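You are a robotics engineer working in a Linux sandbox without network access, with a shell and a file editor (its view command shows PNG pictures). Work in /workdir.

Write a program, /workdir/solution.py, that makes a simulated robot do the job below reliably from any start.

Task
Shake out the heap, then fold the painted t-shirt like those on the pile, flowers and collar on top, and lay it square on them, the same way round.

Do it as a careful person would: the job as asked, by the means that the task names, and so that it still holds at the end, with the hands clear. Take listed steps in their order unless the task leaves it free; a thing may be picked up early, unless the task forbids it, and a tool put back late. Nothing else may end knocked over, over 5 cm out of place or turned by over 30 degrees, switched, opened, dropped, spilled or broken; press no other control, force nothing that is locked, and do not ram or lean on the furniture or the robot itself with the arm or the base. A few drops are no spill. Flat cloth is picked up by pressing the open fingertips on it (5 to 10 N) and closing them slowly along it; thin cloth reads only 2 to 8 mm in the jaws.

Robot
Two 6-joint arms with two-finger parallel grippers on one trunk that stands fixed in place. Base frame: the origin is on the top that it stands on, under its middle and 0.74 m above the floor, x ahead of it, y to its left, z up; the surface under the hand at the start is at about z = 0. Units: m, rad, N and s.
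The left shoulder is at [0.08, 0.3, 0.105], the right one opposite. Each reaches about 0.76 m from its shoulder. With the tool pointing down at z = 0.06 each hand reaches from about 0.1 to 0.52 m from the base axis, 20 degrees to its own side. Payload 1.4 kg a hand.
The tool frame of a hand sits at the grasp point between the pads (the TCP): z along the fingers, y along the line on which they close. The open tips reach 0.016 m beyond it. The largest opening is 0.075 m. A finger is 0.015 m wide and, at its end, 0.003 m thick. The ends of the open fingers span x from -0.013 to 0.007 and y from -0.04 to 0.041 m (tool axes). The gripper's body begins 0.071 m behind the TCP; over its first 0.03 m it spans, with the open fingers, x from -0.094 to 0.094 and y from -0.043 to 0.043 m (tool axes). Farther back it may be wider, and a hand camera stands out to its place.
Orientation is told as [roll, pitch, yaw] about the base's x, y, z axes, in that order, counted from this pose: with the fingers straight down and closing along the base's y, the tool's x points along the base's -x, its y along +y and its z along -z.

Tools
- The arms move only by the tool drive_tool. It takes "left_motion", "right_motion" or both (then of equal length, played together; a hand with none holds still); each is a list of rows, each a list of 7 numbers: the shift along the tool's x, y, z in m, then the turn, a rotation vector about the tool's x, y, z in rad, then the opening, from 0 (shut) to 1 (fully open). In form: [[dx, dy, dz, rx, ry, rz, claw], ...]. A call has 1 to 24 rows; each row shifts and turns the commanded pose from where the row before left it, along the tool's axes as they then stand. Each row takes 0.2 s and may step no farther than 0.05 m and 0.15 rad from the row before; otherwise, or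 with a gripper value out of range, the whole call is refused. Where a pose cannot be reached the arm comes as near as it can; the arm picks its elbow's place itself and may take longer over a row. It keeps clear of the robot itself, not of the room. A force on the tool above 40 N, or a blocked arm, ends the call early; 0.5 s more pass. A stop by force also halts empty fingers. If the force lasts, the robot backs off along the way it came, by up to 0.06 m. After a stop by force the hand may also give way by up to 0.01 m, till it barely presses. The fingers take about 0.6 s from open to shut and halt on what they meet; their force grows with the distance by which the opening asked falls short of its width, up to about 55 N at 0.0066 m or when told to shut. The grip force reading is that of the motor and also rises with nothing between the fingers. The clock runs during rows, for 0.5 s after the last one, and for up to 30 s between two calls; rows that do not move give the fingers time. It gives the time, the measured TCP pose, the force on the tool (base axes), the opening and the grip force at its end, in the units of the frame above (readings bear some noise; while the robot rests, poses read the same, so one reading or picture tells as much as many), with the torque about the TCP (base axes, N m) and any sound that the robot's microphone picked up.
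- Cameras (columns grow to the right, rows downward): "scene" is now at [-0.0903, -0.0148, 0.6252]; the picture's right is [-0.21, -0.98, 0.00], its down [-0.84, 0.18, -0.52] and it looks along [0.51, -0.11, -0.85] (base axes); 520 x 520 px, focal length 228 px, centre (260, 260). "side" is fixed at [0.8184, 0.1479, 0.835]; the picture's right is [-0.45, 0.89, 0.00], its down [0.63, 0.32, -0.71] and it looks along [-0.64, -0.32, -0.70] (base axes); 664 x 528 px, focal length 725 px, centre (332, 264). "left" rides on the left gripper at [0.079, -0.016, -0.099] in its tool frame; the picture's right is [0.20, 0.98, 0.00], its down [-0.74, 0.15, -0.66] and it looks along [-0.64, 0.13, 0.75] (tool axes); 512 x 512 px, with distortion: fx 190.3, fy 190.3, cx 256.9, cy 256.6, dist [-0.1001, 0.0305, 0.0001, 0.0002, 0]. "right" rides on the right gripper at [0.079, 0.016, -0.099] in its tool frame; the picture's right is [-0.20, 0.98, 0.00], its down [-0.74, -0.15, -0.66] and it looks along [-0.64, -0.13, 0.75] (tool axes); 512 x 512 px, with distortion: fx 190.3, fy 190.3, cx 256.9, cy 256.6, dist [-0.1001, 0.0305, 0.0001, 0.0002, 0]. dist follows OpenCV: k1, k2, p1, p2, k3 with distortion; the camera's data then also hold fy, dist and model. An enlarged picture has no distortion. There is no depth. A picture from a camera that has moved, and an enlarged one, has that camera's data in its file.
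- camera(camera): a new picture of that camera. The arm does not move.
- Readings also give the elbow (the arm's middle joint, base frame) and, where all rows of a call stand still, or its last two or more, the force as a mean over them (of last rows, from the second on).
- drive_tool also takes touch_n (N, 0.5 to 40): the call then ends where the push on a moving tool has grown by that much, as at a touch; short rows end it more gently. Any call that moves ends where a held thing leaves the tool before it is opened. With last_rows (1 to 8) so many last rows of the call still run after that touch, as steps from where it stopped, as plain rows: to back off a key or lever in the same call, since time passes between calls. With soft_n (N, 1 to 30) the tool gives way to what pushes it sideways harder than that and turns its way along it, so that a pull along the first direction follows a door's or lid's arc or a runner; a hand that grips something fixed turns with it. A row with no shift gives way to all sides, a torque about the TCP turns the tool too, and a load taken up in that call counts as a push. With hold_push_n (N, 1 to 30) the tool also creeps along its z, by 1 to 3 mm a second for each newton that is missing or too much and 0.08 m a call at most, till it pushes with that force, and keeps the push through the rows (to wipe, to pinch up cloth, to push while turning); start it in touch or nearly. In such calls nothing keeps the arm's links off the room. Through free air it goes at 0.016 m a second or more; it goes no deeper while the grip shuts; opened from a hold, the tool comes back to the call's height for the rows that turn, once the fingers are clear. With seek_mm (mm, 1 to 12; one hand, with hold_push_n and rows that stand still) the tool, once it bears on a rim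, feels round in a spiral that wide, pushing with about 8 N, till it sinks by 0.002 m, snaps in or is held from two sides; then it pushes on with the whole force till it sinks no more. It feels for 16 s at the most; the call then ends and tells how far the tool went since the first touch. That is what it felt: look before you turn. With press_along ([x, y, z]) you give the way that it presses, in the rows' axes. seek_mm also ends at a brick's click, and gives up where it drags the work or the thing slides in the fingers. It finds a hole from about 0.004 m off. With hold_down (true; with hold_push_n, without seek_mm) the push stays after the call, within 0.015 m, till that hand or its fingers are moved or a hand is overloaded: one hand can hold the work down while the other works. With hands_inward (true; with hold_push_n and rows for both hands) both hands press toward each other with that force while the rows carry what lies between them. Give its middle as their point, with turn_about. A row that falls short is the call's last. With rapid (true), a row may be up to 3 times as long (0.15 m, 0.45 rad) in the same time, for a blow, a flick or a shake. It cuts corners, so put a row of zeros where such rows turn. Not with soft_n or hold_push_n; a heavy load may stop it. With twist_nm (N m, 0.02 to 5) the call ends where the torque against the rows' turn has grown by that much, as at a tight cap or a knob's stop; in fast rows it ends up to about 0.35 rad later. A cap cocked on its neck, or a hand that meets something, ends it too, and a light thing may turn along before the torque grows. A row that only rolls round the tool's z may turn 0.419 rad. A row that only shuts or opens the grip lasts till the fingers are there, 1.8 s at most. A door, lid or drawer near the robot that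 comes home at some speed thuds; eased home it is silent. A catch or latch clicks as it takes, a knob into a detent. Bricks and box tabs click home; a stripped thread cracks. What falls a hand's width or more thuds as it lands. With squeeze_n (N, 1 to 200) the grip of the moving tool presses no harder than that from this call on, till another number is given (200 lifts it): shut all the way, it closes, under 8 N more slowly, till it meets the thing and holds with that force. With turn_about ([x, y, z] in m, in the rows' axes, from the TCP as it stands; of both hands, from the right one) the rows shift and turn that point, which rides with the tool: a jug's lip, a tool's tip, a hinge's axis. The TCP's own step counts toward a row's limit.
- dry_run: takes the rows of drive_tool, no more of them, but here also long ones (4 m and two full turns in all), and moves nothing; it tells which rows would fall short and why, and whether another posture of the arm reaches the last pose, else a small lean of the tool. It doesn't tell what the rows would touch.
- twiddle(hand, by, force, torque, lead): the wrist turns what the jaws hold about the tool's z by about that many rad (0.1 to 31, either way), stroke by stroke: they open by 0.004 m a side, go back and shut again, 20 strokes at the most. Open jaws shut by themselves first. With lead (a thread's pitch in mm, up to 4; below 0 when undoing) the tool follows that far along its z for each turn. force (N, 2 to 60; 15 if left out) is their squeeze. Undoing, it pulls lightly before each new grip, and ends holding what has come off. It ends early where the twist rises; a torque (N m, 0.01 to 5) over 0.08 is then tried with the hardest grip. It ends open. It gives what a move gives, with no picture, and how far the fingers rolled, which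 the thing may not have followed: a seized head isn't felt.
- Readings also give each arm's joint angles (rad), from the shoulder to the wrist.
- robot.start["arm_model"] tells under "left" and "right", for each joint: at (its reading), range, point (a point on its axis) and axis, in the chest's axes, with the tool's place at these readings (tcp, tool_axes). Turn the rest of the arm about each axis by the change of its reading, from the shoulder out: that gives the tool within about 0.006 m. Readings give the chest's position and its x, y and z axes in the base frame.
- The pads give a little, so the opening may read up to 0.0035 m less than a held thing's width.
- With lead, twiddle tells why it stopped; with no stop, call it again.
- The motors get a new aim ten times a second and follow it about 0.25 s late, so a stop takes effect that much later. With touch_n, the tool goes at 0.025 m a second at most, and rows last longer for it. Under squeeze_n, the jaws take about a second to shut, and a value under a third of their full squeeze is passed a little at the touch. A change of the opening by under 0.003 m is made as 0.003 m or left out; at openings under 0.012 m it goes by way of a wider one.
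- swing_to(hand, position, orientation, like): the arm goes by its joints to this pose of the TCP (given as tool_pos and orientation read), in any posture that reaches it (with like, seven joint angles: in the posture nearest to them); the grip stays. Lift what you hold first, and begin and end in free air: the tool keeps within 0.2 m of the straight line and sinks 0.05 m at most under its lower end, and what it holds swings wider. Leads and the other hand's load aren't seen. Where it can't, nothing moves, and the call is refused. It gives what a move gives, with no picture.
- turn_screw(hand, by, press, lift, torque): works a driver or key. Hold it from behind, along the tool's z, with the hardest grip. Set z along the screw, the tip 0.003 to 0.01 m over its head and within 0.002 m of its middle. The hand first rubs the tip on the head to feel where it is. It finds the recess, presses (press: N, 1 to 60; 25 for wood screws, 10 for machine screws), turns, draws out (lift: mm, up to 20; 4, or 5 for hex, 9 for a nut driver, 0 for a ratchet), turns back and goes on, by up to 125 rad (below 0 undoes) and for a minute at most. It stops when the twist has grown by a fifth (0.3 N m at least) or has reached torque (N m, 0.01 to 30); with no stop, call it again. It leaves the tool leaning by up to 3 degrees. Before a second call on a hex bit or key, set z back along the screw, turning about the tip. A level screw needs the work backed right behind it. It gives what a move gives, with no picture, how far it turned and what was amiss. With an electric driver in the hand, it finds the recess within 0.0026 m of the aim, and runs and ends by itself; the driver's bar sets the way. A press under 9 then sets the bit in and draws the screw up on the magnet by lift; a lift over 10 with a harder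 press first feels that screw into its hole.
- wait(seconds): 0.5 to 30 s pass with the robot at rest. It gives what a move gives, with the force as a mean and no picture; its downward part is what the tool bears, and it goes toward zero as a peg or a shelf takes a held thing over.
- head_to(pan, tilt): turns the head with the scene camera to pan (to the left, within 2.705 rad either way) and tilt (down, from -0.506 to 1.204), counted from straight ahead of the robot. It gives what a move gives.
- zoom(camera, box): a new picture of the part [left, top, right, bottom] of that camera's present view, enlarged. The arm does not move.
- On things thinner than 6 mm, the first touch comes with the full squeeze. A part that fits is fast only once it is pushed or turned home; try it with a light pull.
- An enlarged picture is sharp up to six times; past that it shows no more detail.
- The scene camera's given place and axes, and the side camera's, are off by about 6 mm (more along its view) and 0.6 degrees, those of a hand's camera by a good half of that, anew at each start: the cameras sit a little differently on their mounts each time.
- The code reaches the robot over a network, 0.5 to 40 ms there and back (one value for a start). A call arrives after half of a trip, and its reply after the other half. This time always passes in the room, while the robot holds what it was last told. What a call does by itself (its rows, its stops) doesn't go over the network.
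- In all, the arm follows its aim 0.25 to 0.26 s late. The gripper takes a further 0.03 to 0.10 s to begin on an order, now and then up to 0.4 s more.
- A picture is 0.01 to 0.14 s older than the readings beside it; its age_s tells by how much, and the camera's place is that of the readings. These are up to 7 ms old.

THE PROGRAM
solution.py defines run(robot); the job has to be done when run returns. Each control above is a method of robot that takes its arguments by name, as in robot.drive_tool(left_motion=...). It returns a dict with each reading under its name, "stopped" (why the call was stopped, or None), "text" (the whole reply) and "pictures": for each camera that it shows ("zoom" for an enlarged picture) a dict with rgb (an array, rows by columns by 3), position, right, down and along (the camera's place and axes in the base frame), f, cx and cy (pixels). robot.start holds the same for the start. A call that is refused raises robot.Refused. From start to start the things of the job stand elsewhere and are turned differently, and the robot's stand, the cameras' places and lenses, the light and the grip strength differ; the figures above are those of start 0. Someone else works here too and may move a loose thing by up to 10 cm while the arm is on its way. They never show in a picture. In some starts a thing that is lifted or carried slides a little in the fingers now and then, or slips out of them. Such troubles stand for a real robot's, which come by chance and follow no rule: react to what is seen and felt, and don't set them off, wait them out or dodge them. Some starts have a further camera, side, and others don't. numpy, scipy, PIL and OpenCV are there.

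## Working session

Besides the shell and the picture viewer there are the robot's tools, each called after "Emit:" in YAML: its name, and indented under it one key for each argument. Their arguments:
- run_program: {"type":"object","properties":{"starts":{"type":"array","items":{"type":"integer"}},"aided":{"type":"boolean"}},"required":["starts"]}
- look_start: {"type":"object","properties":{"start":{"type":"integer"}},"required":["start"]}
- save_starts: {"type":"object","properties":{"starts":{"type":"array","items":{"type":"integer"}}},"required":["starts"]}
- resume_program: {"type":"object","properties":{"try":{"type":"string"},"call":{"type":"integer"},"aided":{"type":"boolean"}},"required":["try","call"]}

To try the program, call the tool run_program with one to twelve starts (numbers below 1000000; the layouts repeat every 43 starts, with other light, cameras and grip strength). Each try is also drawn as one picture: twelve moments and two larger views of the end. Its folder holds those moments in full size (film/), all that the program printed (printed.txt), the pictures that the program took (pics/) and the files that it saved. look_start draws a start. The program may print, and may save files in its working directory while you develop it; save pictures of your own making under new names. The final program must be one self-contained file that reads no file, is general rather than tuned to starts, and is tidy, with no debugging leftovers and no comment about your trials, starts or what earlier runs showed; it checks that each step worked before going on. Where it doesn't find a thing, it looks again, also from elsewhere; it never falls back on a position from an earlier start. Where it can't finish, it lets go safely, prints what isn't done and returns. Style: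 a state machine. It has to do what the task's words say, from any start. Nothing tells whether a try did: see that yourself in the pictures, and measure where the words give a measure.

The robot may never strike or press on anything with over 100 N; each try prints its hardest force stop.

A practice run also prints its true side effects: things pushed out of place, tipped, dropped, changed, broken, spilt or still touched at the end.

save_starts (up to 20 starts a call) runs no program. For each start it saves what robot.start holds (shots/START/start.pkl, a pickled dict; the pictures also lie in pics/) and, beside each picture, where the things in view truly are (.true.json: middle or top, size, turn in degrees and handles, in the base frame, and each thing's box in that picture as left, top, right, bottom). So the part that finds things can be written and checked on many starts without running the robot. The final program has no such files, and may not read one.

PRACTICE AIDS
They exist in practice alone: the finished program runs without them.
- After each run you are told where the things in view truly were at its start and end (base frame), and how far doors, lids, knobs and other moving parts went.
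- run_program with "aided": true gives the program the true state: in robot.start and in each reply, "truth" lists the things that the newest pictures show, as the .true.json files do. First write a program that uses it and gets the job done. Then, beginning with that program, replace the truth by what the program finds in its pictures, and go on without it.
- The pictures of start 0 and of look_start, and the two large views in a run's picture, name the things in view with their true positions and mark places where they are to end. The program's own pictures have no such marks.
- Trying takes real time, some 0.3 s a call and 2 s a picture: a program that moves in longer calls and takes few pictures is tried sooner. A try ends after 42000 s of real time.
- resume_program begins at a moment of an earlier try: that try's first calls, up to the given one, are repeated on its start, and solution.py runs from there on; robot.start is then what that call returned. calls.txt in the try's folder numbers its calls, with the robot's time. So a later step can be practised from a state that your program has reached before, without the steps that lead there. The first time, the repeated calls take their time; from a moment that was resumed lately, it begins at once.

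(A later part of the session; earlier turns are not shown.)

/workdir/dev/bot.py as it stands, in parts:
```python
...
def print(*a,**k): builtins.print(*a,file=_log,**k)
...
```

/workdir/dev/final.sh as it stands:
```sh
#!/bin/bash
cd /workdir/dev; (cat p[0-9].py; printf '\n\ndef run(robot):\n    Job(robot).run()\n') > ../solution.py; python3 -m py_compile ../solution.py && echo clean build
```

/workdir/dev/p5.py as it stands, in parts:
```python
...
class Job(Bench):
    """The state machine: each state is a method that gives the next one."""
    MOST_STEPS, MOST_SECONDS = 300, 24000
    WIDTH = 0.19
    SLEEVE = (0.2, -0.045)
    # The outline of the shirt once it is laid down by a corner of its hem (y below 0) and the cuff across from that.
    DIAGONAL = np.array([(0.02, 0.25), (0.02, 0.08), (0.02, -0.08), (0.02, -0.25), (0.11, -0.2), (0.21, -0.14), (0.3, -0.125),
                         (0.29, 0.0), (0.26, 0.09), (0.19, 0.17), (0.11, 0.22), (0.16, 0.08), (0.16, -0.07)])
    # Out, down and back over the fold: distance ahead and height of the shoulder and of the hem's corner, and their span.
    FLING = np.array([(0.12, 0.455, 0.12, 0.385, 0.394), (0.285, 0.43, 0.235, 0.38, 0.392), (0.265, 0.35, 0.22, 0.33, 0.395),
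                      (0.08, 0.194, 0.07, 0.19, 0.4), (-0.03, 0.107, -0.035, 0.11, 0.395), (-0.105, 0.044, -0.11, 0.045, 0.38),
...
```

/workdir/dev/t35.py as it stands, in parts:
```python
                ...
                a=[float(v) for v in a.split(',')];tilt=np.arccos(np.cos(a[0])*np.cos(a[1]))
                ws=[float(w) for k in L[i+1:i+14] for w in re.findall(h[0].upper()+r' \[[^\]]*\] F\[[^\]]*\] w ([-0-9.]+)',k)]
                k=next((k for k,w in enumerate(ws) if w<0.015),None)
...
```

View /workdir/dev/t104.png

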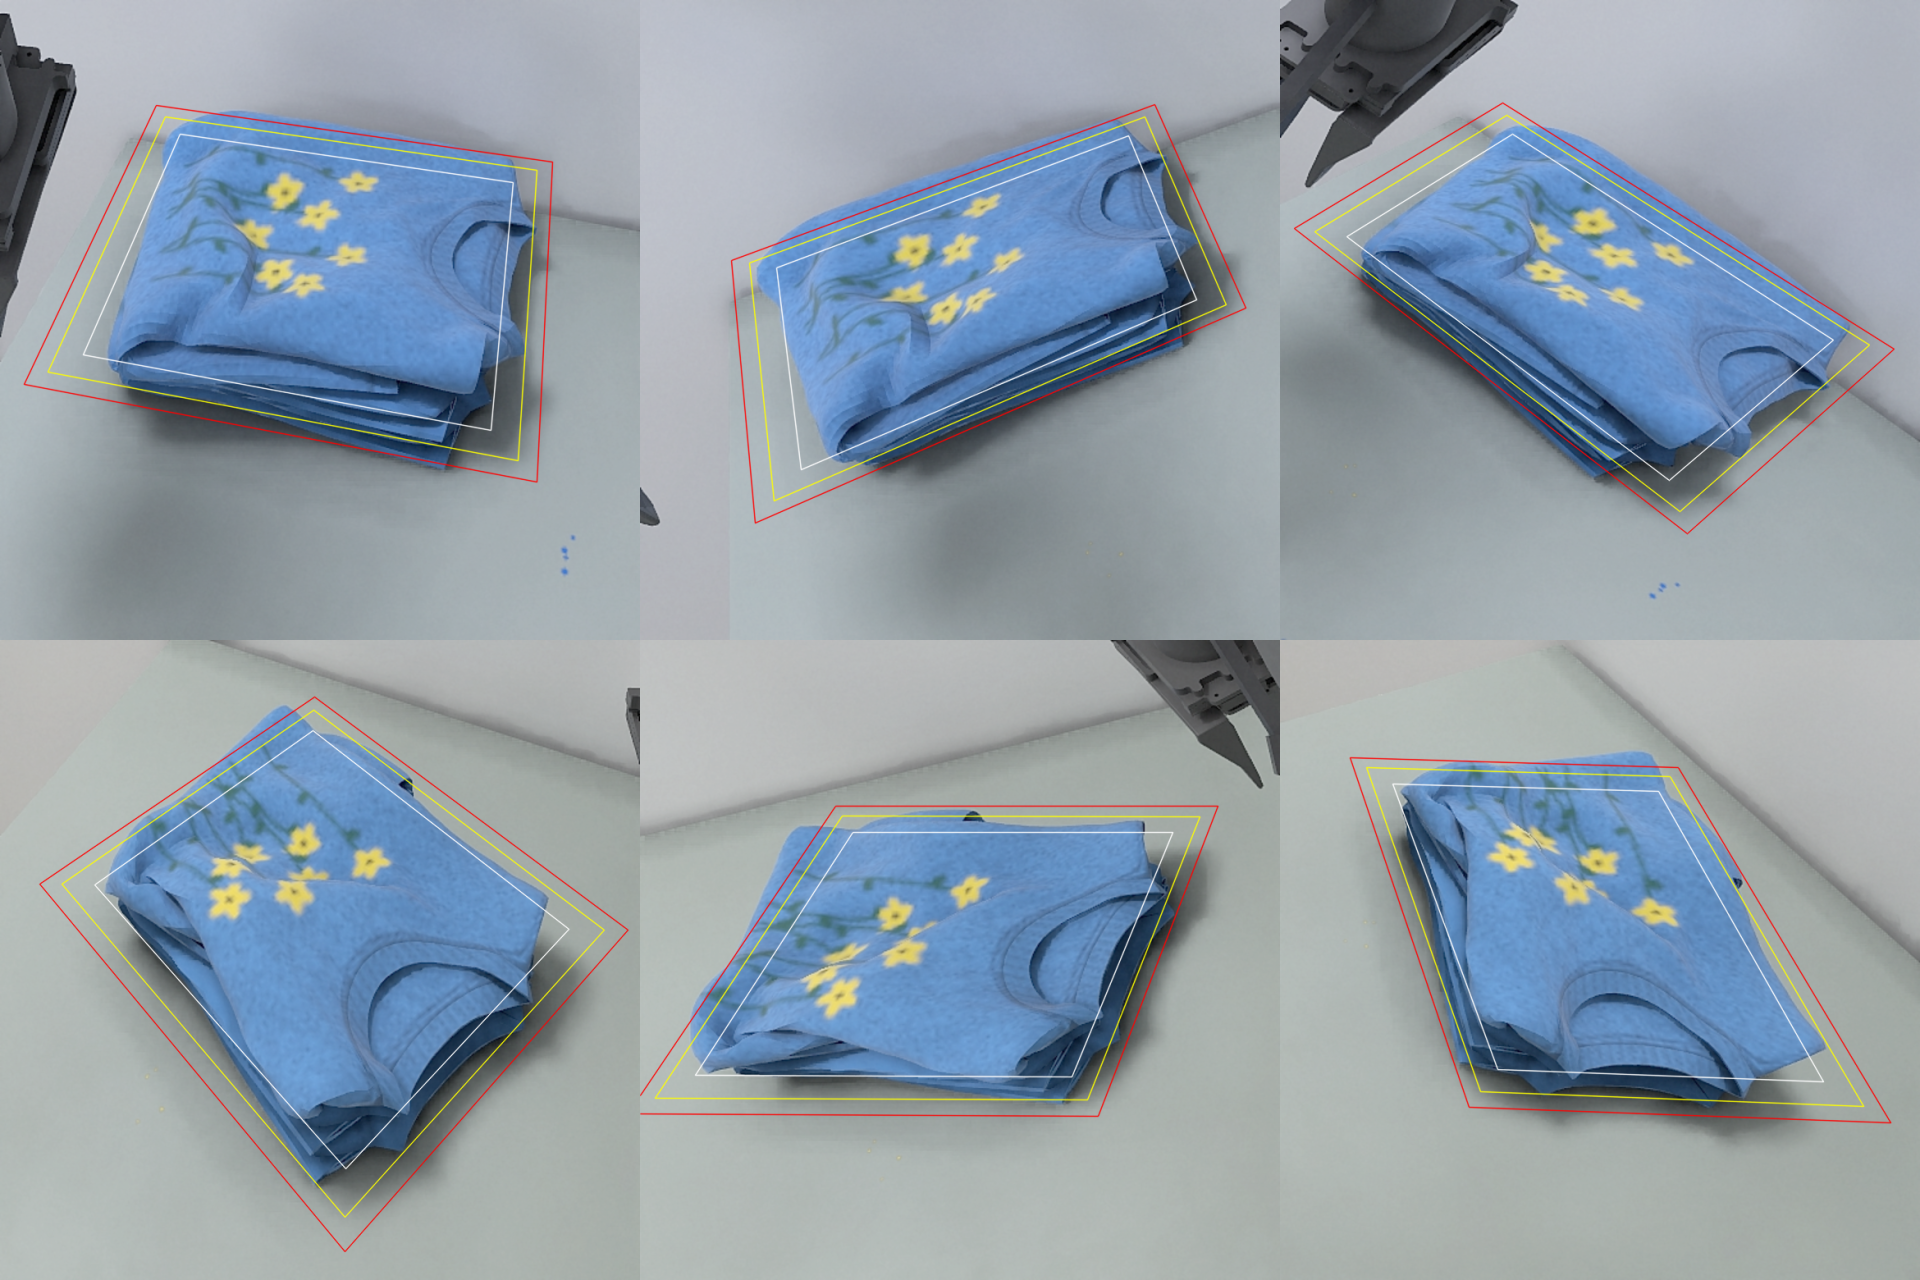

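```bash
cd /workdir; head -5 runs/104_start896/calls.txt | cut -c1-220; echo ...; cat runs/104_*/calls.txt | sed -E 's/[-0-9.]+/N/g' | cut -c1-110 | sort | uniq -c | sort -rn | head -20; grep -il "slip\|thud\|left the\|stopp\|refus" runs/104_*/calls.txt runs/104_*/printed.txt; grep -n "too little cloth" -B22 -A3 dev/p*.py | cut -c1-190 | head -70; grep -n "slip" dev/p*.py | cut -c1-170
```

```text
1 2.3 s head_to
2 2.4 s camera
3 5.5 s head_to
4 5.5 s camera
5 7.6 s head_to
...
   2031 N N s drive_tool
    603 N N s zoom
    130 N N s head_to
    130 N N s camera
      4 N N s swing_to
dev/p4.py-261-        self.botched.append(grips)
dev/p4.py-262-        arms.travel(**{hand: (point + 0.055 * UP, axes, self.JAW) for hand, (point, axes) in grips.items()})
dev/p4.py-263-        aims = {hand: (point + at(point - arms.pose(hand)[0], 0), axes) for hand, (point, axes) in grips.items()}
dev/p4.py-264-
dev/p4.py-265-        def above(height):
dev/p4.py-266-            return {hand: (point + height * UP, axes, None) for hand, (point, axes) in aims.items()}
dev/p4.py-267-
dev/p4.py-268-        def pressed(share, jaw=None):
dev/p4.py-269-            return {hand: (*arms.pressing(hand, *aim, share * self.PRESS), jaw) for hand, aim in aims.items()}
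dev/p4.py-270-
dev/p4.py-271-        self.holding |= set(grips)
dev/p4.py-272-        arms.press(leg(0.02, **above(0.006)), leg(rows=3, **pressed(0.9)))
dev/p4.py-273-        try:
dev/p4.py-274-            arms.press(leg(rows=7, **pressed(1.15, 0.0)), leg(rows=2, **pressed(1.0)))
dev/p4.py-275-        except Setback:
dev/p4.py-276-            arms.press(leg(rows=3, **pressed(1.0, 0.0)))
dev/p4.py-277-        arms.press(leg(0.02, **above(0.025)))
dev/p4.py-278-        self.check_hold(least)
dev/p4.py-279-        self.botched.clear()
dev/p4.py-280-
dev/p4.py-281-    def check_hold(self, least=0.001):
dev/p4.py-282-        if any(self.arms.width(hand) < least for hand in self.holding):
dev/p4.py:283:            raise Setback("a hand holds too little cloth")
dev/p4.py-284-
dev/p4.py-285-    def release(self, *hands, rise=0.06):
dev/p4.py-286-        """Let go, and draw the fingers back and up."""
dev/p5.py:360:        The hands lean a little, so that the lower layers do not slip away under their outer fingers.
```

```bash
cd /workdir/dev; sed -i 's/MOST_STEPS, MOST_SECONDS = 300, 24000/MOST_STEPS, MOST_SECONDS = 300, 38000/' p5.py; ./final.sh; diff ../runs/104_start896/solution.py ../solution.py; sed -n 1,32p ../solution.py; echo; grep -n "print(\|open(\|pickle\|np.load\|np.save\|imwrite\|imread\|truth\|os\.\|sleep" ../solution.py | cut -c1-150; echo; grep -n "#" ../solution.py | cut -c1-170; python3 - <<'E'
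import ast,re
s=open('/workdir/solution.py').read();t=ast.parse(s)
names={n.name for n in ast.walk(t) if isinstance(n,(ast.FunctionDef,ast.ClassDef))}|{n.id for n in ast.walk(t) if isinstance(n,ast.Name) and n.id.isupper()}|{(a.asname or a.name) for n in ast.walk(t) if isinstance(n,(ast.Import,ast.ImportFrom)) for a in n.names}
print('unused:',[n for n in names if len(re.findall(r'\b'+re.escape(n)+r'\b',s))<2])
E
timeout 500 python3 fake.py 8 | tail -5
```

```text
clean build
1631c1631
<     MOST_STEPS, MOST_SECONDS = 300, 24000
---
>     MOST_STEPS, MOST_SECONDS = 300, 38000
"""Shake out a t-shirt, fold it like those on the pile and lay it on them."""
import time
from collections import namedtuple
from contextlib import suppress

import cv2
import numpy as np
from scipy import ndimage
from scipy.optimize import least_squares
from scipy.spatial.distance import cdist
from scipy.spatial.transform import Rotation

HANDS = ("left", "right")
OTHER = {"left": "right", "right": "left"}
SIDE = {"left": 1.0, "right": -1.0}
UP = np.array([0.0, 0.0, 1.0])


class Setback(Exception):
    """A step did not work; the state machine looks again and decides anew."""


# ---------------------------------------------------------------- geometry

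def unit(v):
    return np.asarray(v, float) / max(np.linalg.norm(v), 1e-9)


def norm(v):
    return np.linalg.norm(v, axis=-1)



1662:                print(f"{state.__name__}: {trouble}")
1669:            print("Not done:", self.undone)
1789:        print("Beginning again:", self.undone)

23:# ---------------------------------------------------------------- geometry
74:# -------------------------------------------------------------- kinematics
75:# Poses are those of the point between the fingertips.
107:# Balls wrap each arm from foot to wrist and then the hand: motor, plate, camera stalk, camera, fingers and tips.
111:# The robot keeps its elbows a little farther from the other arm than from anything else.
113:# The camera's pole and the plates that the arms stand on.
260:# ------------------------------------------------------------------ vision
766:# ------------------------------------------------------------------ motion
1167:# ---------------------------------------------------------- handling cloth
1259:    # The way up: the distance left to go, the fingertips' height, the share left of a sideways offset that the reach calls for,
1260:    # the share of a swerve that draws the tail in line, and the height that is added to let the tail swing under the hands.
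1264:    # The lag that, for each side, makes up for the slant with which the collar's half lies.
1357:    # The way of a fold: its share and height as parts of the whole shift, then a share of the last stroke and a rise.
1627:# ----------------------------------------------------------------- the job
1634:    # The outline of the shirt once it is laid down by a corner of its hem (y below 0) and the cuff across from that.
1637:    # Out, down and back over the fold: distance ahead and height of the shoulder and of the hem's corner, and their span.
1747:    # Shaking out: the lowest point of hanging cloth is one of its corners.
1855:    # Spreading and folding
unused: ['__call__']
lay_across: the arms have no clear way
lay_across: the arms have no clear way
lay_across: the arms have no clear way
lay_across: the arms have no clear way
Not done: the shirt is not folded
```

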